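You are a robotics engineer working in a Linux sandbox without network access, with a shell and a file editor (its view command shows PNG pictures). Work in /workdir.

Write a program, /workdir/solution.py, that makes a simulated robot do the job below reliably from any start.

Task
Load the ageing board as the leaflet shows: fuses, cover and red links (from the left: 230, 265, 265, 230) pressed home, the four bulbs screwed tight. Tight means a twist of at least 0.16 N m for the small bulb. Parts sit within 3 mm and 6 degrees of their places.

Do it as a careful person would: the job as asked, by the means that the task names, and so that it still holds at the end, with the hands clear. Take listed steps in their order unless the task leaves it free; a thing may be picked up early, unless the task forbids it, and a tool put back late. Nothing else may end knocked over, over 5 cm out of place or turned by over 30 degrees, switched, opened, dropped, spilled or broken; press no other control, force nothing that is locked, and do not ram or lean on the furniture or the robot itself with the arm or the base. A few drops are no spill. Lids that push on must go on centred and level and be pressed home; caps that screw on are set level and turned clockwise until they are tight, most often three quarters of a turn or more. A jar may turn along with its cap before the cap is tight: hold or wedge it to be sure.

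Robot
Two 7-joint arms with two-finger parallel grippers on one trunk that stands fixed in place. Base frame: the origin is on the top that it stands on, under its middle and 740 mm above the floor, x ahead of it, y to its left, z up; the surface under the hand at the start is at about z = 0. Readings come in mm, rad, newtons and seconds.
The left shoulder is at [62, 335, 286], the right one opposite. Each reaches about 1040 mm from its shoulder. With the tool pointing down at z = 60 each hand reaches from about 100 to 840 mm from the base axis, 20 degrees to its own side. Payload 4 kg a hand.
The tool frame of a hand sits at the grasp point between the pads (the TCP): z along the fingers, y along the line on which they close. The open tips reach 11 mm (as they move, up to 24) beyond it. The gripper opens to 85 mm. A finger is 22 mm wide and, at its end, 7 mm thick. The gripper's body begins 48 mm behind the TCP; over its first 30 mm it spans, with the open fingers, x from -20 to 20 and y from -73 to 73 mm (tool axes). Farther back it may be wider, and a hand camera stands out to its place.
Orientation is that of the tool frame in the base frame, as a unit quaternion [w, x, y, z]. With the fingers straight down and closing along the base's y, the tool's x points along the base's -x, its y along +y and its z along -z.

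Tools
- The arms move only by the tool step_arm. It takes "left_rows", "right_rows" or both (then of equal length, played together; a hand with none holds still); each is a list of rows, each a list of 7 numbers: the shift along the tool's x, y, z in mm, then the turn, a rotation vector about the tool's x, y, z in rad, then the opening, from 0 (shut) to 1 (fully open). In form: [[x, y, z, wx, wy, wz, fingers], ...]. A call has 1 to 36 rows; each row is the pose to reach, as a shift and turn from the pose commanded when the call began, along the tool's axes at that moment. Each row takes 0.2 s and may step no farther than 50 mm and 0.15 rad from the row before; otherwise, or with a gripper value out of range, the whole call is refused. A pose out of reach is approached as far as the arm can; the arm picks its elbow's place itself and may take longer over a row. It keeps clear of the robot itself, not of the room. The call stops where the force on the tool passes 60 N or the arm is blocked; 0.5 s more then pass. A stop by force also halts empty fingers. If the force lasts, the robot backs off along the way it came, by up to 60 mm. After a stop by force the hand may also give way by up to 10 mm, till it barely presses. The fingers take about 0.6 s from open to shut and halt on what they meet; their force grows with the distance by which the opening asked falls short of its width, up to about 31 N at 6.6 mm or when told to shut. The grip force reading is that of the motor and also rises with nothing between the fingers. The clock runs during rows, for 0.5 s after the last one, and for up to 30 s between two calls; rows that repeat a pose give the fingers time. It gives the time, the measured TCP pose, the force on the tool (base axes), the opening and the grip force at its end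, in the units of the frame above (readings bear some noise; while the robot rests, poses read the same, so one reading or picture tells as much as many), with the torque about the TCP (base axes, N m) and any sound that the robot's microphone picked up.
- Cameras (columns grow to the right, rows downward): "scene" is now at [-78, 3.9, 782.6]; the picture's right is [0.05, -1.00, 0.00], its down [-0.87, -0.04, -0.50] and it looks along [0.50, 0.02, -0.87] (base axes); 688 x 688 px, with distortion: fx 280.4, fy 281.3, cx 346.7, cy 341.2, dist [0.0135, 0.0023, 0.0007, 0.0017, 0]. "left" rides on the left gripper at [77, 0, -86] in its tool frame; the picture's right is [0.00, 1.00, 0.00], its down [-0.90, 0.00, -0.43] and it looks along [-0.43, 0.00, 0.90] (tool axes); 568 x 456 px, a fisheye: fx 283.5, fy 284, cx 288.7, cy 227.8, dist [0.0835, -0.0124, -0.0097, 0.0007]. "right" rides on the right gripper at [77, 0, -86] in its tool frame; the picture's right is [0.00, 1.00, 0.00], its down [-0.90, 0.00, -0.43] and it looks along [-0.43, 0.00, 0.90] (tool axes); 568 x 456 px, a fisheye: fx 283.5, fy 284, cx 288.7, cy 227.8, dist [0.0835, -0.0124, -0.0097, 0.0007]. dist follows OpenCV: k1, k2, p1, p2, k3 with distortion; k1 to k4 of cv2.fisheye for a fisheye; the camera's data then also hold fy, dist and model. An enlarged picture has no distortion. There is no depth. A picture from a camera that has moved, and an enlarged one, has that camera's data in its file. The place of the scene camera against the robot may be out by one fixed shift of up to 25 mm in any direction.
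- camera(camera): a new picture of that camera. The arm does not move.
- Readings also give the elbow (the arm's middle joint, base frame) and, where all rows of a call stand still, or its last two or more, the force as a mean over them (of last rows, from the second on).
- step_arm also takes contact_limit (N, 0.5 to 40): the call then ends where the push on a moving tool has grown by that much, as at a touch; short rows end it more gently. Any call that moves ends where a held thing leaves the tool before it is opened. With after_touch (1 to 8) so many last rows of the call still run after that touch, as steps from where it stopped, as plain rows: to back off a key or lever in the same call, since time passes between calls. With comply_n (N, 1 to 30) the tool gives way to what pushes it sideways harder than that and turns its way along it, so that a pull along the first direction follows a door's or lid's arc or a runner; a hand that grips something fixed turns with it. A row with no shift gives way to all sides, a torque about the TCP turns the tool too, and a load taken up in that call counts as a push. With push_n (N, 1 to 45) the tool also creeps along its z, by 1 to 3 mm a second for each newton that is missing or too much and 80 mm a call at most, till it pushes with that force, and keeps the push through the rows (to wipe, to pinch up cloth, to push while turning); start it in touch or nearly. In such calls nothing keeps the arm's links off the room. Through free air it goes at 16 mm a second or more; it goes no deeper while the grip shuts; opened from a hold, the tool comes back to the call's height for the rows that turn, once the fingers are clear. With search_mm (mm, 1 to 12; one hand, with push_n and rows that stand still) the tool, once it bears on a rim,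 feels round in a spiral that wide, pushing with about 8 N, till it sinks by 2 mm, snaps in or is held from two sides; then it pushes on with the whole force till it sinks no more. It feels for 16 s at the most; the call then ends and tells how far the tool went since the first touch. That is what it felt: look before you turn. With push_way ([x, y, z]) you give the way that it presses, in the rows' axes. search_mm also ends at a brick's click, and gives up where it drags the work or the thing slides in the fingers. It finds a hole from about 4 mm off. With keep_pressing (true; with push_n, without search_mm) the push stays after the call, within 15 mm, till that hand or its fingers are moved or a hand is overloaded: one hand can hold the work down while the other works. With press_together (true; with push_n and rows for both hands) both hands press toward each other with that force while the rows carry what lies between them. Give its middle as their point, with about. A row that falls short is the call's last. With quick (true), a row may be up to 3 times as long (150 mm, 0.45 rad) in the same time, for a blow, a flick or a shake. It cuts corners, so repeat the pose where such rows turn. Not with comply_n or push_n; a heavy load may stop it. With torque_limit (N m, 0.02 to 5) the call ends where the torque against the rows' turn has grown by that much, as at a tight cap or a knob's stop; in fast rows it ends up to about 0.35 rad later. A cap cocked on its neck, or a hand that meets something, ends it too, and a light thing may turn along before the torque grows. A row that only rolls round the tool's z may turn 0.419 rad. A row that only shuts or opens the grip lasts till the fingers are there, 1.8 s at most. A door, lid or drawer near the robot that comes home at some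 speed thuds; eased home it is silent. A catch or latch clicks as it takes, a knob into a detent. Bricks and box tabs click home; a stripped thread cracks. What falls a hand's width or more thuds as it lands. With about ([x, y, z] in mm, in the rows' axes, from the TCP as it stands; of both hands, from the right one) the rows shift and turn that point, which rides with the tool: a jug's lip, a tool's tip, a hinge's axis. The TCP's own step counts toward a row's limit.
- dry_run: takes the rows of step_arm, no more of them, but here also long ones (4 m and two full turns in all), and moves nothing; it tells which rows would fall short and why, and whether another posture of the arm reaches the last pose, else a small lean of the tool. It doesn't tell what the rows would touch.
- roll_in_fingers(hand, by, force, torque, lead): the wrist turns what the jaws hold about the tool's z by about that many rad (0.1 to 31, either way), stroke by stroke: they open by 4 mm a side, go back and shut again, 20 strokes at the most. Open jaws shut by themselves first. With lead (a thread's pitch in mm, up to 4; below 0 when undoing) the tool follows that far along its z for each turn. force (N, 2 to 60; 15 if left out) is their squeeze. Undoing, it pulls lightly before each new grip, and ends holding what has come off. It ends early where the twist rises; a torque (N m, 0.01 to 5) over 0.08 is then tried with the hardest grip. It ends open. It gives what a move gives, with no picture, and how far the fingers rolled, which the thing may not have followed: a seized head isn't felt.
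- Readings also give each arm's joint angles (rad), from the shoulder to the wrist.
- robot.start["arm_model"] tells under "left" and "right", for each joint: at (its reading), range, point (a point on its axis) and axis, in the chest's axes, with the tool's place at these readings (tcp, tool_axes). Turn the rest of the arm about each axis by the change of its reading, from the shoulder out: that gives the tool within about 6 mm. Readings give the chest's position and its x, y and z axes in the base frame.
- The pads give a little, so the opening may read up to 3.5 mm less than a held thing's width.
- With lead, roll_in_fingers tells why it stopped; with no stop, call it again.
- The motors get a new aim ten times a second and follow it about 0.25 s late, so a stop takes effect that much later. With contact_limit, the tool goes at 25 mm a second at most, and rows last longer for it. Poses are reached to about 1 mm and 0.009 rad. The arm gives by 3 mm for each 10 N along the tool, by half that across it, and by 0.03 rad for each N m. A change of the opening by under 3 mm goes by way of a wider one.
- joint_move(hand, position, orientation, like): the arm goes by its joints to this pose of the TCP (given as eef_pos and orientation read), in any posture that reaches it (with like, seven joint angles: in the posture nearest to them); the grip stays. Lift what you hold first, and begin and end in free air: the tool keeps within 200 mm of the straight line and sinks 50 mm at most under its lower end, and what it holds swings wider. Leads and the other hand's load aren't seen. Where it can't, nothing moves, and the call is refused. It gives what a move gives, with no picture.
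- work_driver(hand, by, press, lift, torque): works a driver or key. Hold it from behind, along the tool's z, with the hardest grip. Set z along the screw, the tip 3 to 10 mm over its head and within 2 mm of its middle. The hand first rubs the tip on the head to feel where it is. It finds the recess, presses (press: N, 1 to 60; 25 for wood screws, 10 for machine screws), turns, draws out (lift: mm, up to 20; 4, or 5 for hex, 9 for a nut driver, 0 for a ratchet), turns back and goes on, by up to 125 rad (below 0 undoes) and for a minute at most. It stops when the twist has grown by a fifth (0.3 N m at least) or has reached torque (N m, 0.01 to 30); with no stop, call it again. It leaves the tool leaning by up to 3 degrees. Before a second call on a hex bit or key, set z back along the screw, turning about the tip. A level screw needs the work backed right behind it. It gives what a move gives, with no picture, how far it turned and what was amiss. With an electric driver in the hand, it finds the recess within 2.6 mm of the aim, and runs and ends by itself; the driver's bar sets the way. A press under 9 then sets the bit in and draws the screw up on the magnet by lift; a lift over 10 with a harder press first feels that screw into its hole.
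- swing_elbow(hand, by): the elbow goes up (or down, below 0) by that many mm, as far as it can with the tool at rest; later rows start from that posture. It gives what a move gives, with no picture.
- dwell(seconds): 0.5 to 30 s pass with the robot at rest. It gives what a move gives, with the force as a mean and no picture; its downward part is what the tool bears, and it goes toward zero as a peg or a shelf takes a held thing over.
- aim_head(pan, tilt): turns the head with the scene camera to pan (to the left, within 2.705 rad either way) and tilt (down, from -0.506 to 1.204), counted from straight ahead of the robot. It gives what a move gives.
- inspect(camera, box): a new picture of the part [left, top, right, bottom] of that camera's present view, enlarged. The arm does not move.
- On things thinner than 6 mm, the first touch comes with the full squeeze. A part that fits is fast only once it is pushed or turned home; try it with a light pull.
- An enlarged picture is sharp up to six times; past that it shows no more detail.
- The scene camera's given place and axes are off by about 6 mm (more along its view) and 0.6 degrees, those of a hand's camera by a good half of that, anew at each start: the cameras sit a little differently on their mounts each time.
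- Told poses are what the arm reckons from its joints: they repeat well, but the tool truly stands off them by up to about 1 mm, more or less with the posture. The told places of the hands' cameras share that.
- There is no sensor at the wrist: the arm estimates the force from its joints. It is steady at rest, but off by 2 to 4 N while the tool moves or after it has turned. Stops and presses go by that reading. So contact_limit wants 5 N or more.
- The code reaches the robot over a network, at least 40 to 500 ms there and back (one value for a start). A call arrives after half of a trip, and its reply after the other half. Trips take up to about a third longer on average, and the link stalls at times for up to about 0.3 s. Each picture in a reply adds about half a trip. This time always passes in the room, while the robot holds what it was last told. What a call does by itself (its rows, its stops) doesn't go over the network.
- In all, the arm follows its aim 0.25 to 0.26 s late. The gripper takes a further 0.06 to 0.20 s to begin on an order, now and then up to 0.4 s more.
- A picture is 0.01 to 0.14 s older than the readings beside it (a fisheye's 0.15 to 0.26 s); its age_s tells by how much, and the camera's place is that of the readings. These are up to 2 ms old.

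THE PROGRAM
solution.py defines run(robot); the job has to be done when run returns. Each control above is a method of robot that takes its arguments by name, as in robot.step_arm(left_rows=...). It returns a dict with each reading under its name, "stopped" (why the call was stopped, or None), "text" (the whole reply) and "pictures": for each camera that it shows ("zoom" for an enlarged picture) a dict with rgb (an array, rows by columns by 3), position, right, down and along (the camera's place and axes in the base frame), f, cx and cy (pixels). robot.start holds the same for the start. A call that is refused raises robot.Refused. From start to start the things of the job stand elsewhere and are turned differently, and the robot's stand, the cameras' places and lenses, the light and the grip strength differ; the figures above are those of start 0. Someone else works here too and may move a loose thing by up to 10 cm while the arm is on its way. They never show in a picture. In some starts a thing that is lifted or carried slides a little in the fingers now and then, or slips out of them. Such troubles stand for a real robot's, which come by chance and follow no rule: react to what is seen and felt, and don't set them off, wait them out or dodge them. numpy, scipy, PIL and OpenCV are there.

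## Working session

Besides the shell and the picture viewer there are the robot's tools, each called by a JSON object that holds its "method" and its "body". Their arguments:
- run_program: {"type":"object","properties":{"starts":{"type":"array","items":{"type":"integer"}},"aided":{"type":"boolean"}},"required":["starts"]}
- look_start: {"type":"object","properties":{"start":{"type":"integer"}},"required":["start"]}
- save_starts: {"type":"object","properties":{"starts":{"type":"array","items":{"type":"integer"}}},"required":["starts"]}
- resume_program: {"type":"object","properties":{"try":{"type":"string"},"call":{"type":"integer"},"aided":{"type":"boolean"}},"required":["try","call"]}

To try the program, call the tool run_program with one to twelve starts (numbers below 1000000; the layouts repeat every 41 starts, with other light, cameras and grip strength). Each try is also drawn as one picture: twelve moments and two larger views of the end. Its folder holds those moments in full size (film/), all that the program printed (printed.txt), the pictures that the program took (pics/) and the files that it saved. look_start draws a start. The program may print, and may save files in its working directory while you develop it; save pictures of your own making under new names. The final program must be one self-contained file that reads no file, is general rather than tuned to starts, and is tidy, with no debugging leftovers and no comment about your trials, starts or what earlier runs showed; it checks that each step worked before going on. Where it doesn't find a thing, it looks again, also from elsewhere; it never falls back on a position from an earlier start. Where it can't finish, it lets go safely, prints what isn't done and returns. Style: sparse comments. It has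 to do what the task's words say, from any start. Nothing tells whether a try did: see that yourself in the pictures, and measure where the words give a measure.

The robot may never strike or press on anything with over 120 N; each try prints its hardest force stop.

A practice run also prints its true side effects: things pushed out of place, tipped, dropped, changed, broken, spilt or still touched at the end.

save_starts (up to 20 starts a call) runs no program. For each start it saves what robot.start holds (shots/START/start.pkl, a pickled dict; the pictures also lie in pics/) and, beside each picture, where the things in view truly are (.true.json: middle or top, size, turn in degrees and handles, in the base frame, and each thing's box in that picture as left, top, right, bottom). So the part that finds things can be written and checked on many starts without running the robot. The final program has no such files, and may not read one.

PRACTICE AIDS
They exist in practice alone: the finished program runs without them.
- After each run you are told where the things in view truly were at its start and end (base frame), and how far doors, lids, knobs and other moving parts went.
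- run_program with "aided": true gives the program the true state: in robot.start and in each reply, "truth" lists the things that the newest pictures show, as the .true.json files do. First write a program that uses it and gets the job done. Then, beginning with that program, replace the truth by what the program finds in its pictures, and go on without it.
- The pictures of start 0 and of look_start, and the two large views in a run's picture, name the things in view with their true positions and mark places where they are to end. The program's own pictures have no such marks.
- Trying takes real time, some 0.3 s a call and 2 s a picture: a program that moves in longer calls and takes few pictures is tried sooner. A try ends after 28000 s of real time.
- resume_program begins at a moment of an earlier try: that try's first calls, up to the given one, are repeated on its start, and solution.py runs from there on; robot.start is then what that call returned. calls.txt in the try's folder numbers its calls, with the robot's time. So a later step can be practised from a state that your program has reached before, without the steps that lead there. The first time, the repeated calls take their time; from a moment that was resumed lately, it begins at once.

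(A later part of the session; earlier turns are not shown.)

```bash
cd /workdir && ls && wc -l src/* && cat build.py && grep -n "Face(" src/e_parts.py
```

```text
build.py
cpu.py
dev
e_tmp.py
ed.py
ev.sh
g.sh
keep
mont.py
n.sh
pics
rigs.json
runs
shots
show.py
sol.py
solution.py
src
start0
truth.py
v
vv.py
  189 src/a_core.py
  124 src/b_models.py
   78 src/c_view.py
  218 src/d_fit.py
  272 src/e_parts.py
  282 src/f_arm.py
  220 src/g_bench.py
  149 src/h_plan.py
  383 src/i_job.py
 1915 total
import glob,sys
src=''.join(open(f).read() for f in sorted(glob.glob('/workdir/src/*.py'))).rstrip()+'\n'
open('/workdir/sol.py','w').write(src)
if len(sys.argv)>1:
    open('/workdir/solution.py','w').write(src+''.join('\n\n'+open(f'/workdir/dev/{a}.py').read() for a in sys.argv[1:] if a!='final'))
77:    faces = Face(turns(Z, 0), 38, (3.5, 3.5)), Face(turns(Z, 90), 10.3, (19, 0))
91:    faces = (Face(turns(Z, 90), 10, (20, 5)), Face(turns(Z, 0), 44, (3, 5)),
92:             *(Face(shift(-20 * Z) @ turns(Y, roll) @ turns(Z, 90), width, (120, half))
94:             *(Face(shift([12 * s, y, -20]) @ turns(Y, 90 * s) @ turns(Z, 90), 26, (5, 1)) for s in (-1, 1) for y in (-46, 46)))
109:    faces = (Face(turns(Z, 90), 13, (13, 10)), Face(turns(Z, 0), 30, (5, 10)),
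110:             Face(shift(-7 * Z) @ turns(X, 90) @ turns(Y, 90), 38, (9.5, 1)), Face(shift(-19 * Z), 23, (0, 6)))
126:    faces = Face(turns(Z, 0), 45, (0, 14)), Face(shift(-44 * Z), 26.4, (0, 8))
```

```bash
cd /workdir && cat src/e_parts.py
```

```text
# ---------------------------------------------------------------- parts

def turns(axis, degrees):
    return turn(axis, np.array(degrees) * DEG)


def pairs(A, B):
    return (A[:, None] @ B).reshape(-1, 4, 4)


def both_ways(*values):
    return sorted({sign * value for value in values for sign in (-1, 1)})


# A face is where pads can bear: a frame with y along the closing line, the width, and half sizes along x and z.
Face = collections.namedtuple("Face", "pose width half")
# A grip's tool is the tool's pose in the frame of the held part; its aim is that pose before the fingers shut.
GRIP = np.dtype([("tool", float, (4, 4)), ("aim", float, (4, 4)), ("width", float), ("cost", float)])


def grips_at(face, tools, aims, cost):
    """Grips from tool poses in a face's frame. They cost more the less of it either pad covers."""
    spread = np.mgrid[-1:1:2j, -1:1:13j, -1:1:7j].reshape(3, -1).T[:, [1, 0, 2]] * [face.half[0], face.width / 2, face.half[1]]
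    x, _, z = apply(inv(aims), spread).T
    covered = (ramp(11 - abs(x), 0, 2) * ramp(tip_reach(face.width) - z, 1, 4)).reshape(2, -1, len(aims)).mean(1).min(0)
    covered /= covered.max()
    found = np.recarray(len(tools), GRIP)
    found.tool, found.aim = face.pose @ tools, face.pose @ aims
    found.width, found.cost = face.width, cost + abs(x.mean(0)) / 12 + 4 * (1 - covered) ** 3 + barred(covered < 0.13)
    return found


def neat_grips(face, pitches, offsets, depths, cost=0):
    """Grips with the face's middle offset from the middle of the pads and at a depth from their tips."""
    way, pitch, offset, depth = np.array([*itertools.product((0, 180), both_ways(*pitches), both_ways(*offsets), depths)]).T
    tools = turns(Z, way) @ DOWN @ turns(Y, pitch) @ shift(np.c_[offset, 0 * way, depth - tip_reach(face.width)])
    return grips_at(face, tools, tools, cost)


def rough_grips(face, part, draws):
    """Grips of all sorts for a part, also such as push and turn it as they shut.
    Each is made from a row of ten numbers between -1 and 1."""
    roll, way, u, v, lean, offset, depth = draws.T[:7]
    side, skew, tilt = 2.5 * draws.T[7:10] ** 3
    pose, twins, play = part.pose, part.kind.twins, 0.1 if part.kind is Cover else 1
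    twin, own = twins[np.int32((roll + 1) * 0.499 * len(twins))], turns(Z, 180 * (way > 0)) @ DOWN
    up, tips = (pose @ twin @ face.pose @ own)[:, 2], shift(tip_reach(face.width) * Z)
    tools = (own @ shift(np.c_[u * face.half[0], 0 * u, v * face.half[1]])
             @ turn(Y, np.arctan2(-up[:, 0], -up[:, 2]) + 1.25 * lean)
             @ shift(np.c_[9 * offset, 0 * u, 4 + 2.5 * depth]) @ inv(tips))
    askew = turn((pose @ twin @ face.pose @ tools)[:, 2, :3], 12 * DEG * play * skew) @ turns(X, 7 * play * tilt)
    aims = tools @ tips @ shift(np.outer(2.5 * side, Y)) @ askew @ inv(tips)
    found = grips_at(face, tools, aims, 1 + 0.3 * (side ** 2 + skew ** 2 + tilt ** 2))
    found.aim = twin @ found.aim
    return found


def joined(*sets):
    return np.concatenate(sets).view(np.recarray)


# A part's frame is at the middle of its coloured piece, with the rig's axes once the part is seated.
# rests: how it may lie on the bench; steady: those of them in which it stays when put down;
# holders: where it can be parked upright; twins: turns that leave it the same; righting: grips that roll it out of
# some of its rests; entry, lodge and brought: heights over its seat at which it meets the board, at which
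# it is let go, and down to which the fingers need room.

class Fuse:
    name, colour, girth, entry, lodge, brought = "fuse", staticmethod(redness), (1.5, 4.6), 11, 6, 11
    outline = np.concatenate([rotate(turn(X, 90 * DEG), fuse_outline()[:, :3]), fuse_outline()[:, 3:4],
                              rotate(turn(X, 90 * DEG), fuse_outline()[:, 4:])], 1)
    solids = [solid(turn(X, 90 * DEG), [0, 0, 19], 5.15)]
    core = skin([box(-1.5, 1.5, -0.3, 0.3, 3.6, 4.4)], 1)
    rests = shift(5.2 * Z) @ turns(X, [0])
    steady, holders, righting = [0], [], {}
    twins = turns(Y, both_ways(0, 7, 15, 25, 35, 45))
    faces = Face(turns(Z, 0), 38, (3.5, 3.5)), Face(turns(Z, 90), 10.3, (19, 0))
    grips = joined(neat_grips(faces[0], [0], (0, 3, 6, 9), (3.9, 3, 2, 1)),
                   neat_grips(faces[1], (0, 10, 20, 30, 40, 55), (0, 4, 7), (4.2, 3.3, 2.4), 0.5))
    seats = [[0, y, 46] for y in CHANNELS]


class Cover:
    name, colour, girth, entry, lodge, brought = "cover", staticmethod(tawniness), (3.6, 11), 21, 0, 0
    outline = block_outline([0, 0, 0], [5, 22, 7], 2.3, YELLOW, 3)
    solids = [box(-5, 5, -22, 22, -7, 7), box(-19, 19, -153, 153, -33, -7)]
    core = skin([box(-2, 2, -18, 18, -3, 4)], 4)
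    rests = np.array([shift(33 * Z), shift(19 * Z) @ turns(Y, 90), shift(8 * Z) @ turns(Y, 137)])
    steady, holders = [0, 1, 2], []
    twins = turns(Z, [0])
    faces = (Face(turns(Z, 90), 10, (20, 5)), Face(turns(Z, 0), 44, (3, 5)),
             *(Face(shift(-20 * Z) @ turns(Y, roll) @ turns(Z, 90), width, (120, half))
               for roll, width, half in ((0, 38, 11), (34, 46, 3), (-34, 46, 3))),
             *(Face(shift([12 * s, y, -20]) @ turns(Y, 90 * s) @ turns(Z, 90), 26, (5, 1)) for s in (-1, 1) for y in (-46, 46)))
    righting = {1: neat_grips(faces[1], [45], [0], [3.5]), 2: joined(*(neat_grips(face, [0], [0], [4]) for face in faces[-4:]))}
    grips = joined(neat_grips(faces[0], (0, 10, 20, 30, 40), (0, 4, 7), (5, 3.5, 2)),
                   neat_grips(faces[1], (0, 15, 30, 45, 60), (0, 4, 7), (5, 3.5, 2), 1))
    seats = [[0, 0, 65]]


class Link:
    name, colour, girth, entry, lodge, brought = "link", staticmethod(redness), (4.2, 17), 14, 0, 0
    outline = block_outline([0, 0, 0], [6.5, 15, 12], 1.8, RED, 3)
    solids = [box(-6.5, 6.5, -15, 15, -12, 12), post(0, -9.5, 2, -26, -12), post(0, 9.5, 2, -26, -12)]
    core = skin([box(-4, 4, -12, 12, -9, 9)], 4)
    rests = np.array([shift(26 * Z), shift(6.5 * Z) @ turns(Y, 90), shift(15 * Z) @ turns(X, 90), shift(12 * Z) @ DOWN])
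    steady, holders = [1, 2, 3], [[x, y, 33] for x in (-70, -20) for y in (-312, -248)]
    twins = turns(Z, [0])
    faces = (Face(turns(Z, 90), 13, (13, 10)), Face(turns(Z, 0), 30, (5, 10)),
             Face(shift(-7 * Z) @ turns(X, 90) @ turns(Y, 90), 38, (9.5, 1)), Face(shift(-19 * Z), 23, (0, 6)))
    grips = joined(neat_grips(faces[0], (0, 10, 20, *range(30, 61, 5)), (0, 6, 12, 16), (9, 5, 1, -3)),
                   neat_grips(faces[1], (0, 15, *range(30, 61, 5)), (0, 4, 7, 10), (7, 5, 3, 0, -4), 0.5))
    righting = {3: neat_grips(faces[0], [135], [0], [1])}
    seats = [[BAR_X, y + {230: 9.5, 265: -9.5}[volts], 59] for y, volts in zip(CHANNELS, VOLTS)]


class Bulb:
    name, colour, girth, entry, lodge, brought = "bulb", staticmethod(creaminess), (9, 30), 25, 8.5, 8.5
    outline = np.vstack([lathe_outline([(15, -35), (22.5, -14), (22.5, 14), (21.3, 18.5), (18, 22), (12, 23.8), (0, 24)], PALE, 5),
                         lathe_outline([(13, -52), (13, -37)], PALE, 5)])
    solids = [post(0, 0, *size) for size in ((22.5, -15, 20), (19, -26, 24), (16, -34, -26), (13.3, -55, -34), (6, -61, -55))]
    core = skin([post(0, 0, 17, 8, 16), post(0, 0, 9, 8, 19)], 4)
    rests = np.array([shift(61 * Z), shift(22.5 * Z) @ turns(Y, -90), shift(50 * Z) @ turns(Y, -40)])
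    steady, holders, righting = [0, 1], [], {}
    twins = turns(Z, range(0, 180, 15))
    faces = Face(turns(Z, 0), 45, (0, 14)), Face(shift(-44 * Z), 26.4, (0, 8))
    grips = joined(neat_grips(faces[0], [0], [0], (13, 6)), neat_grips(faces[0], (15, 30, 45, 60), (0, 7), (13, 7, 2), 0.5))
    seats = [[SOCKET_X, y, 99.5] for y in CHANNELS]


KINDS = Fuse, Cover, Link, Bulb
COVER_BODY = block_outline([0, 0, -20], [19, 153, 13], 0, PALE, 12)


def figure(kind):
    """A kind's outline along with its fainter edges."""
    return np.vstack([kind.outline, COVER_BODY]) if kind is Cover else kind.outline


class Part:
    def __init__(self, kind, pose, agree=1.0, sure=False):
        self.kind, self.pose, self.agree, self.sure = kind, pose, agree, sure

    @property
    def solids(self):
        return placed(self.pose, self.kind.solids)


def spots(kind, view, colour):
    """Middles of patches that have a colour and about a kind's size."""
    mask = np.uint8(view.tinted(colour) > 0.5)
    depth, patches = cv2.distanceTransform(mask, cv2.DIST_L2, 5), cv2.connectedComponents(mask)[1]
    for _ in range(120):
        _, radius, _, peak = cv2.minMaxLoc(depth)
        if radius < 1.3:
            break
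        spent = cv2.floodFill(np.uint8(depth > 0.7 * radius), None, peak, 2, flags=8)[1]
        ridge = np.argwhere(spent == 2)[:, ::-1]
        for pixel in [peak, *ridge[::len(ridge) // 20 + 1].tolist()]:
            cv2.circle(spent, pixel, int(1.2 * radius + 1), 2, -1)
        depth[(spent == 2) & (patches == patches[peak[::-1]])] = 0
        grain = view.grain(view.at_height(ridge.mean(0), pos(kind.rests)[:, 2].mean()))
        if kind.girth[0] < radius * grain < kind.girth[1] and (kind is not Cover or 15 < norm(np.ptp(ridge, 0)) * grain < 55):
            yield ridge.mean(0)


def search(kind, views, view, pixel, solids):
    """Poses near a pixel's ray that look like the kind: one bred from each of its ways of resting."""
    random, trust, size = np.random.default_rng(0), 1 if len(views) > 1 else 0.3, np.mean(kind.girth)
    for rest, free in [(kind.rests[0], 0), *[(rest, trust) for rest in kind.rests]]:
        floors = np.array([0, 6, 12, 20, 32, 38, 46, 58, 64])
        middles = view.at_height(pixel, floors + rest[2, 3])
        floors = floors[(distance(middles, solids) > kind.girth[0]) & ~hidden(middles, view.eye, solids)]
        poses = pairs(shift(np.outer([*floors[:2 * len(views)], 0], Z)), turns(Z, range(0, 360, 10))) @ rest
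        middles = apply(poses, kind.core.mean(0))
        poses = shift(view.at_height(pixel, middles[:, 2]) - middles) @ poses
        for scale in (1, 1, 0.7, 0.5, 0.3, 0.15):
            scores = likeness(figure(kind), poses, views, 0.6 + 0.15 * size * scale)
            if scores.max() < 0.6 - 0.35 * scale:
                break
            poses = np.resize(poses[np.argsort(-scores)[:int(20 * scale)]], (300, 4, 4))
            change = random.normal(size=(300, 6)) * [1, 1, trust, free, free, 1] * scale * np.linspace(0, 1, 300)[:, None]
            poses = frame((turn(0.3 * change[:, 3:]) @ poses)[:, :3, :3], pos(poses) + (1 + 0.25 * size) * change[:, :3])
        else:
            yield poses[0]


def measure(kind, guess, views, solids):
    """Fits a part to its views: in one of its ways of resting where that suits them."""
    trust = 1 if len(views) > 1 else 0.3
    pose = fit(figure(kind), guess, views, (3, 2, 1.2), [3, 3, 3 * trust, 0.1 * trust, 0.1 * trust, 0.1], solids)[0]
    if kind is Link:
        pose = max((pose, pose @ turn(Y, np.pi)), key=lambda way: pins_shown(way, views, solids))
    if kind is Fuse:
        pose = pose @ turn(Y, np.arctan2(pose[2, 0], pose[2, 2]))
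    if kind is Bulb:
        pose = pose @ turn(Z, np.arctan2(pose[2, 1], pose[2, 0]))
    free = rested(kind, pose, views, solids, trust)
    rest = max(pairs(kind.rests[:2 if kind is Bulb else None], turns(Z, (0, 180))), key=lambda rest: dot(rest[2, :3], pose[2, :3]))
    if dot(rest[2, :3], pose[2, :3]) < np.cos(25 * DEG):
        return free
    pose = frame((swing(rotate(pose, rest[2, :3]), Z) @ pose)[:3, :3], pos(pose))
    pose = fit(figure(kind), pose, views, (3, 2, 1.2), [3, 3, 3 * trust, 0, 0, 0.1], solids)[0]
    flat = rested(kind, pose, views, solids, trust)
    favour = balanced(flat, solids) * (0.1 if kind is Fuse else 0.04)
    return flat if flat.agree + favour > free.agree or angle_between(pose, free.pose) < 3 * DEG else free


def balanced(part, solids):
    """Whether a part is borne on all sides of its middle."""
    points = skin(part.solids, 4)
    borne = points[distance(points, solids) < 2] - pos(part.pose)
    return (borne @ compass(8).T).max(0, initial=-9).min() > -3


def rested(kind, pose, views, solids, trust):
    """The part set down on what is under it, rated by how well it then suits the pictures and the solids."""
    points = skin(placed(pose, kind.solids), 4)
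    gaps = distance(points, solids)
    under = gaps[distance(points + 0.1 * Z, solids) > gaps + 0.08].min(initial=9)
    if abs(under) < 3.5:
        sight = sum(unit(view.eye - pos(pose)) for view in views)
        pose = shift(-under * sight / sight[2]) @ pose
    pose, agree = fit(kind.outline, pose, views, (1.5, 1.2), [1, 1, 0, 0, 0, 0.03], solids)
    points = skin(placed(pose, kind.solids), 4)
    sunk = -distance(skin(placed(pose, kind.solids[0]), 4), solids).min()
    fault = max(trust * distance(points, solids).min(), -trust * points[:, 2].min(), np.sqrt(trust) * sunk)
    agree = agree * ramp(np.array([filling(kind, pose, view, solids) for view in views]), 0.45, 0.85)
    if kind is Cover:
        body = np.nan_to_num(fit(COVER_BODY, pose, views, (2, 1.2), [1, 1, 1, 0.01, 0.01, 0.01], solids)[1])
        share = 0.65 * np.nanmax([0.5, *(filling(kind, pose, view, solids, goldenness) for view in views)])
        agree = ramp(agree, 0.2, 0.5) * (share * agree + (1 - share) * ramp(body, 0.3, 0.85))
    shown = agree[np.isfinite(agree)]
    return Part(kind, pose, shown.sum() / max(len(shown), 1) - 0.4 * ramp(fault, 2, 7), len(shown) > 1)


def filling(kind, pose, view, solids, colour=None):
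    """The share of a part's middle that has its colour; not a number where most of it is hidden."""
    core = apply(pose, kind.core)
    seen = view.sees(core, solids)
    return view.colours(core[seen], view.tinted(colour or kind.colour)).mean() if seen.mean() > 0.4 else np.nan


def pins_shown(pose, views, solids):
    """Evidence that a link's pins are where a pose puts them."""
    pins = apply(pose, [[0, y, z] for y in (-9.5, 9.5) for z in range(-24, -13)])
    shown = np.mean([yellowness(view.colours(pins)) for view in views])
    return shown + 0.6 * pose[2, 2] ** 3 + 0.3 * min(distance(skin(placed(pose, Link.solids[1:]), 6), solids).min() + 2, 0)


def detect(views, solids, wanted):
    """The parts that views of one place show, where wanted says so."""
    parts = []
    looks = (Link, redness), (Fuse, redness), (Cover, goldenness), (Cover, tawniness), (Bulb, creaminess)
    for (kind, colour), view in itertools.product(looks, views):
        for pixel in spots(kind, view, colour):
            point = view.at_height(pixel, pos(kind.rests)[:, 2].mean())
            taken = [s for part in parts for s in part.solids]
            if (not wanted(kind, view, point) or not view.sees(view.at_height(pixel[None], 65), solids)[0]
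                    or hidden(view.at_height(pixel[None], 0), view.eye, [part.solids[0] for part in parts])[0]):
                continue
            best = None
            for guess in search(kind, views, view, pixel, solids):
                part = measure(kind, guess, views, solids + taken)
                if part.agree > (best.agree + 0.04 if best else 0.6):
                    best = part
                    if part.agree > 0.94:
                        break
            parts += [best] if best else []
    return parts
```

```bash
cd /workdir && cat dev/t29.py && cat src/h_plan.py
```

```text
from t19 import *
def one(a):
    s,k,v=a; b,p=setup(s,k,v); out=f'{s} {v} clear {distance(skin(p.solids,5)+2*Z,b.solids(but=p)).min():.0f} '
    for n in range(4):
        t=time.time()
        m,d=step(b,p)
        if m.cost>999: return out+'NONE'
        lean=[int(np.arccos(-T[2,2].clip(-1,1))/DEG+.5) for T in(m.pick@m.grip.aim,m.place@m.grip.tool)]
        out+=f" | {d}{m.arm.name[0]}{m.grip.width:.0f} {lean[0]}/{lean[1]} g{m.grip.cost:.1f} ={m.cost:.0f} up{m.place[2,2]:.1f} t{time.time()-t:.0f}"; p.pose=m.place
        if d=='D': break
    return out
if __name__=='__main__':
    import multiprocessing as mp
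    C=[(34,Link,[223,-328,33,0,180,0]),(34,Link,[100,-150,12,0,180,0]),(34,Link,[400,-350,12,0,180,0])]+[(34,Link,[120,50,12,127,127,0])]
    for r in mp.Pool(2).imap(one,C): print(r,flush=True)
# ---------------------------------------------------------------- choosing grips

STANDOFF = 36
SLACKS = 16, 10, 6, 4, 24  # by how much the fingers may be opened beyond a part's width
DEAD_END = 20.0  # cost of a place from which a part has to be moved once more
Move = collections.namedtuple("Move", "cost arm grip pick opening place")
# Poses to which a part may be brought, each with the cost of what is then still to be done.
Goals = collections.namedtuple("Goals", "poses onward")


def rough_costs(arm, poses, tools, widths, solids):
    """Cost of each tool pose at each pose of a part, judged by the arm's strain, the fingertips and a few balls."""
    tips = np.array([np.c_[x + 0 * widths, side * (widths / 2 + y), tip_reach(widths)]
                     for x in (-11, -4, 4, 11) for y in (1, 9) for side in (-1, 1)]).transpose(1, 0, 2)
    tools = pairs(poses, tools)
    costs, free = np.full(len(tools), np.inf), np.flatnonzero(tools[:, 2, 2] < -0.3)
    free = free[distance(apply(tools[free], tips[free % len(tips)]), solids, 2).min(1) > 0.6]
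    for *middle, radius in HAND_BALLS:
        free = free[distance(apply(tools[free], middle), solids, radius + 7) > radius + 6]
    if len(free):
        costs[free] = arm.strain(tools[free])
    free = np.flatnonzero(costs < np.inf)
    costs[free] += barred(arm.elbow_room(tools[free], solids, 9) < 8)
    return costs.reshape(len(poses), -1)


def crowding(arm, tool, width, solids, own=()):
    """Cost of what is near the hand at a grip and on its way there, and the opening to come with."""
    best = np.inf, width + 6
    if arm.room(tool[None], width, solids, far=1) < 0.4:
        return best
    way = np.array([above(tool, 32), tool, above(tool, 3), *(tool @ shift(-STANDOFF * k * Z) for k in (0.3, 0.6, 1))])
    strain, shut = arm.strain(way), arm.room(way[[0, 2]], width, solids, far=5).min()
    if np.isinf(strain).any():
        return best
    for slack in SLACKS if width else (0,):
        cost = 0.5 * (strain.max() - strain[1]) + 0.06 * abs(slack - 16) + barred(shut < 0.4)
        if cost + 3 * ramp(shut, 4, 0) < best[0]:
            room = arm.room(way[1:], width + slack, [*solids, *own], far=5)
            best = min(best, (cost + barred(room.min() < 0.4) + 3 * ramp(min(*room[1:], shut), 4, 0), width + slack))
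    return best


def best_move(arm, part, picks, grips, least, goals, solids, patience):
    """The cheapest way to take a part, seen as at any of the poses picks, to any of the goals.
    For each grip, least tells what placing costs at best."""
    def extra(some):
        pick, g = np.unravel_index(some[0], costs.shape)
        grip = grips[g]
        cost, opening = crowding(arm, picks[pick] @ grip.aim, grip.width, solids, part.solids)
        if cost < np.inf and g not in ends:
            rough = rough_costs(arm, places, grip.tool[None], grip.width[None], solids)[:, 0] + onward
            ends[g] = cheapest(rough, lambda k: crowding(arm, places[k[0]] @ grip.tool, grip.width, solids)[0], 20, 1)
        if cost == np.inf or ends[g][0] is None:
            return np.inf
        moves[some[0]] = grip, picks[pick], opening, places[ends[g][0]]
        return cost + ends[g][1] - least[g]

    (places, onward), ends, moves = goals, {}, {None: [None] * 4}
    costs = rough_costs(arm, picks, grips.aim, grips.width, solids) + grips.cost + least
    index, cost = cheapest(costs.ravel(), extra, 1500, 1, patience)
    return Move(cost, arm, *moves[index])


def seating_move(arm, part, goals, solids):
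    grips = part.kind.grips
    least = (rough_costs(arm, goals.poses, grips.tool, grips.width, solids) + goals.onward[:, None]).min(0)
    return best_move(arm, part, part.pose @ part.kind.twins, grips, least, goals, solids, 30)


def bred_grips(arm, part, face, landings, solids, random):
    """Grips on a face, bred to fit where the part lies and to let it down on a flat place.
    Landings are poses there with their costs. Gives the grips and what landing costs with each."""
    whole_pads = skin(pads(face.width), 4.5)
    tips = whole_pads[whole_pads[:, 2] > tip_reach(face.width) - 10]
    fingers = np.vstack([tips, skin(knuckles(face.width), 14)])
    sides, draws = np.sign(fingers) * Y, random.uniform(-1, 1, (1500, 11))
    for spread in (0.5, 0.4, 0.3, 0.25, 0.2, 0.15, 0.1, 0):
        hand = np.vstack([tips, skin(HAND, 50 if spread > 0.2 else 24)])
        kept = 5 * (np.arange(len(hand)) >= len(tips))
        grips = rough_grips(face, part, draws)
        aims, landed = part.pose @ grips.aim, []
        for pose, cost in landings:
            tools = pose @ grips.tool
            lean, low = np.arccos(np.clip(-tools[:, 2, 2], -1, 1)), (apply(tools, hand)[..., 2] - kept).min(1)
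            landed.append(cost + 1.5 * lean + 40 * ramp(lean, 1.2, 2.2) + 2 * np.maximum(1.5 - low, 0))
        slack = np.sort(SLACKS)[np.int32((draws[:, 10, None, None] + 1) * 0.499 * len(SLACKS))]
        opened = apply(aims, fingers + sides * slack / 2 + Z * (tip_reach(face.width + slack) - tip_reach(face.width)))
        room = np.minimum((distance(apply(aims, hand), solids, 9) - kept).min(1), distance(opened, [*solids, *part.solids], 4).min(1))
        costs = grips.cost + np.minimum(arm.strain(aims), 25) + np.min(landed, 0) + 3 * ramp(room, 4, 0) + 3 * np.maximum(1.2 - room, 0)
        costs += 4 * np.maximum(-0.5 - distance(apply(grips.tool, whole_pads), part.kind.solids, 1).min(1), 0)
        best = np.argsort(costs)[:60]
        if costs[best[0]] > 35 + 50 * spread:
            break
        draws = np.resize(draws[best], (400, 11))
        draws[60:] = np.clip(draws[60:] + spread * random.normal(size=(340, 11)) * (random.random((340, 11)) < 0.4), -1, 1)
    turned = grips[best]
    turned.tool, turned.aim = turned.tool @ turn(Z, np.pi), turned.aim @ turn(Z, np.pi)
    return joined(grips[best], turned[:12]), np.min(landed, 0)[np.r_[best, best[:12]]]


@functools.lru_cache(None)
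def floor_grips(kind, rest):
    """The grips that clear the mat on which a part rests."""
    def low(grip):
        points, kept = hand_skin(round(grip.width))
        return (apply(kind.rests[rest] @ grip.tool, points)[:, 2] - kept).min()

    return kind.grips[[low(grip) > 0.8 for grip in kind.grips]]


def onward_costs(arm, kind, rest, stages, goals, solids):
    """What it costs an arm to seat a part from each of some poses on the mat."""
    def seating(some):
        costs = rough_costs(arm, goals.poses, some.tool, some.width, solids) + goals.onward[:, None] + some.cost
        tools, widths = pairs(goals.poses, some.tool), np.tile(some.width, len(goals.poses))
        index, cost = cheapest(costs.ravel(), lambda k: crowding(arm, tools[k[0]], widths[k[0]], solids)[0], 12, 1, patience=2)
        return some[[(index or 0) % len(some)]], cost

    grips, onward = floor_grips(kind, rest), np.full(len(stages), DEAD_END)
    slants = np.unique(grips.tool[:, :3, :3].round(2) + 0, axis=0, return_inverse=True)[1].ravel()
    for grip, cost in (seating(grips[slants == slant]) for slant in set(slants)):
        if cost < np.inf:
            costs = cost + rough_costs(arm, stages, grip.tool, grip.width, solids)[:, 0]
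            for k in np.argsort(costs)[:min(25, (costs < DEAD_END).sum())]:
                tools = shift(pos(stages[k])) @ turns(Z, (-4, 4)) @ frame(stages[k, :3, :3]) @ grip.tool[0]
                onward[k] = min(onward[k], costs[k] + max(crowding(arm, tool, grip.width[0], solids)[0] for tool in tools))
    return onward


def staging_move(arm, part, choices, solids, random):
    """The best move to a stage. Each choice gives the goals for one way of resting, in pairs that look the same."""
    landings = [(shift(-pos(stage) * [1, 1, 0]) @ stage, onward.min()) for stages, onward in choices for stage in stages[:2]]
    grips, least = zip(*(bred_grips(arm, part, face, landings, solids, random) for face in part.kind.faces))
    goals = Goals(*map(np.concatenate, zip(*choices)))
    return best_move(arm, part, part.pose[None], joined(*grips), np.concatenate(least), goals, solids, 150)


def pressing_tools(kind):
    """Poses, in a part's frame, at which the shut fingertips bear on its top."""
    leans = np.vstack([turns(axis, both_ways(0, 8, 16, 25, 35, 45)) for axis in (X, Y)])
    tools = pairs(turns(Z, range(0, 360, 90)) @ DOWN, leans)
    tips = np.array([[x, y, tip_reach(0)] for x in (-8, 8) for y in (-4, 4)])
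    corners = rotate(tools, tips)
    lowest = corners[..., 2:] < corners[..., 2:].min(1, keepdims=True) + 0.1
    top = skin(kind.solids, 1)[:, 2].max()
    return shift(top * Z - (corners * lowest).sum(1) / lowest.sum(1)) @ tools
```

```bash
cd /workdir && cat src/i_job.py
```

```text
# ---------------------------------------------------------------- the job

TIME_ALLOWED = 6000


class Job(Bench):
    def __init__(self, robot):
        super().__init__(robot)
        self.held, self.hold, self.troubles, self.random = None, None, [], np.random.default_rng(0)

    def stages(self, part, rest):
        """Poses on free parts of the bench at which a part may be put down."""
        things = [s for s in self.solids(but=part) if s[11] > 0]
        spots = apply(self.rig, np.mgrid[-270:271:60, -400:600 if part.kind is Cover else 450:50, 0:1].reshape(3, -1).T)
        spots = spots[(spots[:, 0] > 70) & (distance(spots + Z, things) > 50) & (distance(spots + 150 * Z, things, 120) > 95)]
        poses = pairs(shift(spots), turns(Z, range(0, 360, 45))) @ part.kind.rests[rest]
        points = apply(poses, skin(part.kind.solids, 20))
        borne = distance(points * [1, 1, 0] - 25 * Z, placed(self.rig, BENCHES)).max(1) < -20
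        return poses[borne & (distance(points, things).min(1) > 25)]

    def openings(self, part, holders=()):
        """The goals at the vacant seats, and at those of some holders that are free."""
        kind, ways = part.kind, pairs(turns(Z, (0, 180)), part.kind.twins)
        places, costs = self.vacant(kind), [0] * len(self.vacant(kind))
        for holder in holders:
            if distance(apply(self.rig, holder), [s for other in self.loose for s in other.solids]) > 20:
                places.append(holder)
                costs.append(2 + self.plan_seating(part, pose=self.rig @ shift(holder)).cost)
        return Goals(pairs(above(self.rig @ shift(places), kind.brought), ways), np.repeat(costs, len(ways)))

    def either_arm(self, choose, enough):
        """The better of the moves of both arms; the one at work is preferred."""
        first = choose(self.active)
        if first.cost < enough:
            return first
        second = choose(self.other(self.active))
        return second if second.cost < first.cost - 0.7 else first

    def plan_seating(self, part, holders=(), pose=None):
        goals, seen = self.openings(part, holders), part if pose is None else Part(part.kind, pose)
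        return self.either_arm(lambda arm: seating_move(arm, seen, goals, self.obstacles(arm, part)), 1.5)

    def detour_costs(self, part, rest, stages):
        """Ranks stages that lead to no seat: the part is to lie where it can be rolled over, or else turned away."""
        if rest not in part.kind.righting:
            alike = stages[:, :3, 2] @ rotate(turn(Z, self.random.normal()), part.pose[:3, 2])
            return 5 * (alike - alike.min())
        grips, upturned = part.kind.righting[rest], stages[:, 2, 2] < -0.5
        costs = [rough_costs(arm, stages, grips.tool, grips.width, self.obstacles(arm, part)) for arm in self.arms]
        return 5 * upturned + np.min(costs, (0, 2), initial=10)

    def plan_staging(self, part):
        kind, goals, choices = part.kind, self.openings(part, part.kind.holders), []
        for rest in kind.steady:
            stages = self.stages(part, rest)
            if len(stages):
                way = norm(pos(stages) - pos(part.pose))
                costs = np.min([onward_costs(arm, kind, rest, stages, goals, self.obstacles(arm, part)) for arm in self.arms], 0)
                costs += (costs == DEAD_END) * self.detour_costs(part, rest, stages)
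                costs += way / 400 + 3 * (way < 60) + 0.5 * self.random.random(len(way))
                best = np.argsort(costs)[:120]
                choices.append(Goals(pairs(stages[best], turns(Z, (0, 180))), np.repeat(costs[best], 2)))
        if not choices:
            return Move(np.inf, *[None] * 5)
        return self.either_arm(lambda arm: staging_move(arm, part, choices, self.obstacles(arm, part), self.random), 4)

    def sight_board(self, view, solids):
        """The rig's pose as a hand sees it from close by."""
        rig, agree = fit(RIG_OUTLINE, self.rig, [view], (3, 2, 1.2, 0.8), (2, 2, 0.3, 0.001, 0.001, 0.01), solids)
        if not agree[0] > 0.4:
            raise Setback("the board is not seen where it was")
        return rig

    def troubled(self, part):
        return sum(norm(pos(part.pose) - place) < 25 for place in self.troubles)

    def approach(self, part, move):
        """Brings the hand before a part and takes a last look at it. Gives the tool pose to go on to."""
        arm, kind, others = move.arm, part.kind, self.solids(but=part)
        self.take_turn(arm)
        arm.grip(move.opening)
        arm.travel(move.pick @ move.grip.aim @ shift(-STANDOFF * Z), self.solids(arm))
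        view = arm.look(pos(part.pose), 130)
        pose, agree = fit(kind.outline, part.pose, [view], (4, 2, 1), (2, 2, 0, 0, 0, 0.05), others)
        if not agree[0] > 0.55 or filling(kind, pose, view, others) < 0.5 or norm(pos(pose) - pos(part.pose)) > 6:
            if self.troubled(part) < 2:
                raise Setback("it is not where it was")
            pose = part.pose
        part.pose = pose @ inv(part.pose) @ move.pick
        return part.pose @ move.grip.aim

    def pick(self, part, move):
        arm, tool = move.arm, self.approach(part, move)
        arm.settle(tool @ shift(-(STANDOFF - 6) * Z))
        arm.balks.append(tool)
        if arm.ease(tool, 15) > 3:
            raise Setback("the fingers met something")
        arm.settle(tool)
        arm.grip(0)
        if not -1.5 < arm.gap - 0.98 * move.grip.width < 2.2 + 0.04 * move.grip.width:
            arm.grip(max(arm.gap + 4, move.opening))
            raise Setback("the grip is not right")
        self.loose.remove(part)
        self.held, self.hold = part, shift(pos(inv(arm.pose) @ tool) * [1, 0, 1]) @ inv(move.grip.tool)
        if arm.ease(above(arm.pose, 32), 30) > 10:
            raise Setback("it does not come free")
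        if arm.gap < move.grip.width / 2:
            raise Setback("it slipped in the fingers")
        arm.balks.pop()

    def carry(self, arm, goal):
        load = skin(placed(self.hold, self.held.kind.solids), 7)
        arm.travel(goal @ inv(self.hold), self.solids(arm), load)

    def sight_hold(self, arm):
        """Measures how the part sits in the fingers. Gives the view."""
        kind, guess = self.held.kind, arm.pose @ self.hold
        view = arm.look(pos(guess) - 12 * Z, 190)
        x, drop, pitch = np.mgrid[-4:5, 0:13, -30:31:5].reshape(3, -1)
        places = pos(self.hold) + np.outer(x, X) - np.outer(drop, arm.pose[2, :3] * [1, 0, 1])
        slides = arm.pose @ shift(places) @ turns(Y, pitch) @ frame(self.hold[:3, :3])
        slid = slides[(likeness(kind.outline, slides, [view], 1) - 0.01 * norm(np.c_[2 * x, drop, pitch / 3])).argmax()]
        (pose, agree), (other, rival) = (fit(kind.outline, start, [view], (2.5, 1.5, 0.8), spread, self.solids(), arm.pose) for start, spread in
                                         ((guess, (1, 1, 0.15, 0.002, 0.004, 0.002)), (slid, (2, 1, 0.4, 0.01, 0.05, 0.01))))
        least = 0.62 if kind is Bulb else 0.4
        if rival[0] > max(least, agree[0]) + 0.2:
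            pose, agree = other, rival
        if arm.gap < 5 or not agree[0] > least:
            raise Setback("it is not seen square in the fingers")
        self.hold = inv(arm.pose) @ pose
        # The pads centre the part, so what it seems to be off between them is the camera's error.
        error = shift(-pos(self.hold) * Y)
        arm.mount, self.hold = error @ arm.mount, error @ self.hold
        view.pose = arm.camera(view.tool)
        return view

    def release(self, arm):
        width = arm.gap
        arm.grip(min(crowding(arm, above(arm.pose, 3), width, self.solids())[1], width + 12))
        part, self.held = self.held, None
        part.pose, part.sure = arm.pose @ self.hold, False
        self.loose.append(part)
        arm.ease(arm.pose @ shift(-STANDOFF * Z), 30)

    def put_down(self, arm, pose):
        self.carry(arm, above(pose, 30))
        if arm.ease(above(pose, -0.5) @ inv(self.hold), 7) > 14:
            arm.balks.append(arm.pose)
            raise Setback("something lies where it was to be put")
        self.release(arm)

    def set_in(self, arm, seat):
        """Sets the held part into its seat, given in the rig's frame, and lets go. Tells whether it snapped home."""
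        kind = self.held.kind
        for _ in range(3):
            self.carry(arm, above(self.rig @ seat, kind.entry + 12))
            view = self.sight_hold(arm)
            rig = self.sight_board(view, self.solids() + [*placed(arm.pose @ self.hold, kind.solids)])
            tool, self.robot.heard = rig @ above(seat, kind.lodge) @ inv(self.hold), ""
            arm.settle(above(tool, kind.entry - kind.lodge + 4))
            cramped = arm.room(np.array([above(tool, height) for height in range(1, 5)]), arm.gap, placed(rig, RIG)) < 0.6
            short = arm.ease(above(tool, 1 + cramped.sum()), 8)
            if kind is Fuse and short < 5:
                arm.settle(above(tool, max(pos(arm.pose)[2] - pos(tool)[2], 0.8)), rotate(rig, Y))
            if kind in (Cover, Link):
                arm.press(22, search_mm=3)
            short = pos(arm.pose)[2] - pos(tool)[2]
            if short < 6:
                self.release(arm)
                return "snap" in self.robot.heard and short < 1.2 and tool[2, 2] < -0.93
            arm.ease(above(arm.pose, max(kind.entry + 15 - kind.lodge - short, 10)), 30)
        raise Setback("it does not go in")

    def come_to(self, part, seat, tools, width):
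        """Brings a hand near the best of some tool poses at a seat. Gives the arm and the seat's pose
        and the tool's as seen from there."""
        def best(arm):
            costs, others = arm.strain(poses) + 0.3 * arm.effort(poses) + 2 * (arm is not self.active), self.obstacles(arm, part)
            return arm, *cheapest(costs, lambda some: crowding(arm, poses[some[0]], width, others)[0], batch=1)

        poses = self.rig @ seat @ tools
        arm, index, _ = min(map(best, self.arms), key=lambda choice: choice[2])
        if index is None:
            raise Setback("no hand can get at it")
        self.take_turn(arm)
        arm.grip(crowding(arm, poses[index], width, self.solids(but=part))[1])
        arm.travel(above(poses[index], STANDOFF if part.kind is Bulb else 24), self.solids(arm))
        pose = self.sight_board(arm.look(pos(part.pose), 190), self.solids()) @ seat
        return arm, pose, pose @ tools[index]

    def centre(self, fuse, seat):
        """Squares a fuse that lies on its clips between the end stops."""
        tools = pairs(Fuse.twins, neat_grips(Fuse.faces[0], [0], (0, 4, 8), [2.5]).tool)
        arm, _, tool = self.come_to(fuse, above(seat, Fuse.lodge), tools, 38)
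        arm.ease(tool, 10)
        arm.settle(tool, tool[:3, 1])
        arm.grip(33)
        arm.grip(48)
        arm.ease(above(arm.pose, 26), 30)

    def press_home(self, part, seat):
        arm, pose, tool = self.come_to(part, seat, pressing_tools(part.kind), 0)
        arm.settle(above(tool, 14))
        if arm.ease(above(tool, 6), 8) < 5:
            arm.press(26)
        proud = distance(apply(arm.pose, skin(pads(0), 1)), placed(pose, part.kind.solids)).min()
        arm.ease(above(arm.pose, 28), 30)
        if not -3 < proud < (2.5 if "snap" in self.robot.heard else 1.4):
            raise Setback("it does not go home")

    def screw(self, bulb, seat):
        tools = pairs(Bulb.twins, neat_grips(Bulb.faces[0], [0], [0], [13]).tool)
        arm, _, tool = self.come_to(bulb, above(seat, Bulb.lodge), tools, 45)
        arm.settle(above(tool, STANDOFF))
        if arm.ease(tool, 15) > 3:
            raise Setback("the fingers met something")
        arm.settle(tool)
        for _ in range(2):
            reply = self.robot.call("roll_in_fingers", hand=arm.name, by=25, force=20, torque=0.45, lead=3.6)
            tight = "torque asked" in (reply["stopped"] or "")
            if tight:
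                break
        arm.opening, sunk = arm.gap, pos(tool)[2] - pos(arm.pose)[2]
        arm.ease(above(arm.pose, 48), 30)
        if not tight or sunk < min(pos(bulb.pose)[2] - pos(seat)[2], Bulb.lodge) - 3.5:
            raise Setback("it does not screw in")

    def sits(self, part, seat, view):
        place = self.sight_board(view, self.solids()) @ seat
        pose, agree = fit(part.kind.outline, place, [view], (4, 2, 1), (1, 1, 0.2, 0.005, 0.005, 0.05), self.solids(but=part))
        return agree[0] > 0.55 and norm(pos(pose) - pos(place)) < 2.2 and angle_between(pose, place) < 4 * DEG

    def confirm(self, part, seat):
        """Checks by sight that a part sits in its place."""
        part.pose = self.rig @ seat
        if not (self.sits(part, seat, self.active.look(pos(part.pose), 190)) or self.sits(part, seat, self.inspect(pos(part.pose), 200, 190))):
            raise Setback("it does not sit in its place")
        self.loose.remove(part)
        self.seated.append(part)

    def on_board(self, part):
        return distance(pos(part.pose) * [1, 1, 0], placed(self.rig, BOARD)) <= 0

    def next_part(self, kind):
        """The part of a kind to take next, measured from close by."""
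        def rank(part):
            return self.troubled(part) // 2 - 2 * self.on_board(part), part.pose[2, 2] > 0.8, not part.sure, -part.agree

        def measured():
            for _ in range(6):
                part = min((part for part in self.loose if part.kind is kind), key=rank, default=None)
                if part is None or part.sure:
                    return part
                self.troubles.append(pos(part.pose))
                self.examine(part)
                self.troubles.pop()

        for part in self.loose[:]:
            if part in self.loose and not part.sure and self.on_board(part):
                with contextlib.suppress(Setback):
                    self.examine(part)
        if not measured():
            self.survey()
            self.hunt(measured, 16)
        part = measured()
        if not part:
            raise Setback("none is found")
        return part

    def seat_under(self, part):
        """The seat in which a part is lodged, if there is one."""
        pose = inv(self.rig) @ part.pose
        square = (part.kind is Bulb or abs(pose[1, 1]) > 0.96) and (part.kind is Fuse or pose[2, 2] > 0.96)
        for seat in self.vacant(part.kind):
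            if square and norm((pos(pose) - seat)[:2]) < 7 and pos(pose)[2] - seat[2] < part.kind.lodge + 7:
                return shift(seat)

    def shift_aside(self, part, move):
        self.pick(part, move)
        self.put_down(move.arm, move.place)

    def make_room(self, part):
        """Moves away what may be in the way of a part, where it lies or on the board."""
        near = [other for other in self.loose if other is not part
                and (distance(pos(part.pose), other.solids, 99) < 70 or self.on_board(other))]
        other = min(near, key=lambda other: distance(pos(part.pose), other.solids, 99) + 20 * self.troubled(other), default=None)
        if other and not other.sure:
            return self.examine(other)
        if other:
            self.troubles.append(pos(other.pose))
            other.sure, move = False, self.plan_staging(other)
            if move.cost < np.inf:
                return self.shift_aside(other, move)
        raise Setback("no hand can get at it")

    def load_one(self, kind):
        part = self.next_part(kind)
        seat, home, askew = self.seat_under(part), False, True
        self.troubles.append(pos(part.pose))
        part.sure, self.robot.heard = False, ""
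        if seat is None or self.troubled(part) % 3 == 0:
            move = self.plan_seating(part)
            if move.cost > 5 and kind.holders:
                move = self.plan_seating(part, kind.holders)
            if move.cost > 7:
                aside = self.plan_staging(part)
                if aside.cost + 2 < move.cost:
                    return self.shift_aside(part, aside)
            if move.cost == np.inf:
                return self.make_room(part)
            way_in = above(inv(self.rig) @ move.place, -kind.brought)
            self.pick(part, move)
            seat, home, askew = shift(pos(way_in)), self.set_in(move.arm, way_in), move.grip.width < 38
            if any(norm(pos(seat) - holder) < 1 for holder in kind.holders):
                return
        if kind is Fuse and askew:
            with contextlib.suppress(Setback):
                self.centre(part, seat)
        if not home:
            (self.screw if kind is Bulb else self.press_home)(part, seat)
        self.confirm(part, seat)

    @property
    def holding(self):
        return self.held and self.active.gap > 1.5

    def recover(self):
        """Leaves the working hand empty and clear after a setback."""
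        arm = self.active
        try:
            arm.ease(above(arm.pose, np.clip(170 - pos(arm.pose)[2], 5, 40)), 30)
            if self.holding:
                self.put_down(arm, self.held.pose)
        except Setback:
            with contextlib.suppress(Setback):
                if self.holding:
                    arm.ease(above(arm.pose, -pos(arm.pose)[2]), 7)
            with contextlib.suppress(Setback):
                if self.holding:
                    self.release(arm)
        if self.held:
            self.look_for(Part(self.held.kind, shift(apply(arm.pose, pos(self.hold)) * [1, 1, 0]) @ self.held.kind.rests[0], 0.6))

    def look_for(self, lost):
        """Looks for a part where it fell, and over the whole bench if it is not there."""
        self.loose, self.held = self.loose + [lost], None
        count = self.count(lost.kind)
        with contextlib.suppress(Setback):
            self.examine(lost)
            if self.count(lost.kind) < count:
                self.survey()

    def work(self):
        try:
            self.orient()
        except Setback as why:
            print(f"looking again: {why}")
            self.orient()
        self.survey()
        self.hunt(lambda: all(self.count(kind) >= len(kind.seats) for kind in KINDS), 6)
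        for kind in KINDS:
            for attempt in itertools.count():
                if not self.vacant(kind):
                    break
                if attempt == 16 + 6 * len(kind.seats) or self.robot.readings["time_s"] > TIME_ALLOWED:
                    return
                try:
                    self.load_one(kind)
                except Setback as why:
                    print(f"{kind.name}: {why}")
                    self.recover()


def run(robot):
    job = Job(Robot(robot))
    try:
        job.work()
        for arm in job.arms:
            job.park(arm)
    except Setback as why:
        print(f"stopped: {why}")
    left = [f"{len(job.vacant(kind))} x {kind.name}" for kind in KINDS if job.vacant(kind)]
    print("not done: " + ", ".join(left) if left else "the board is loaded")
```

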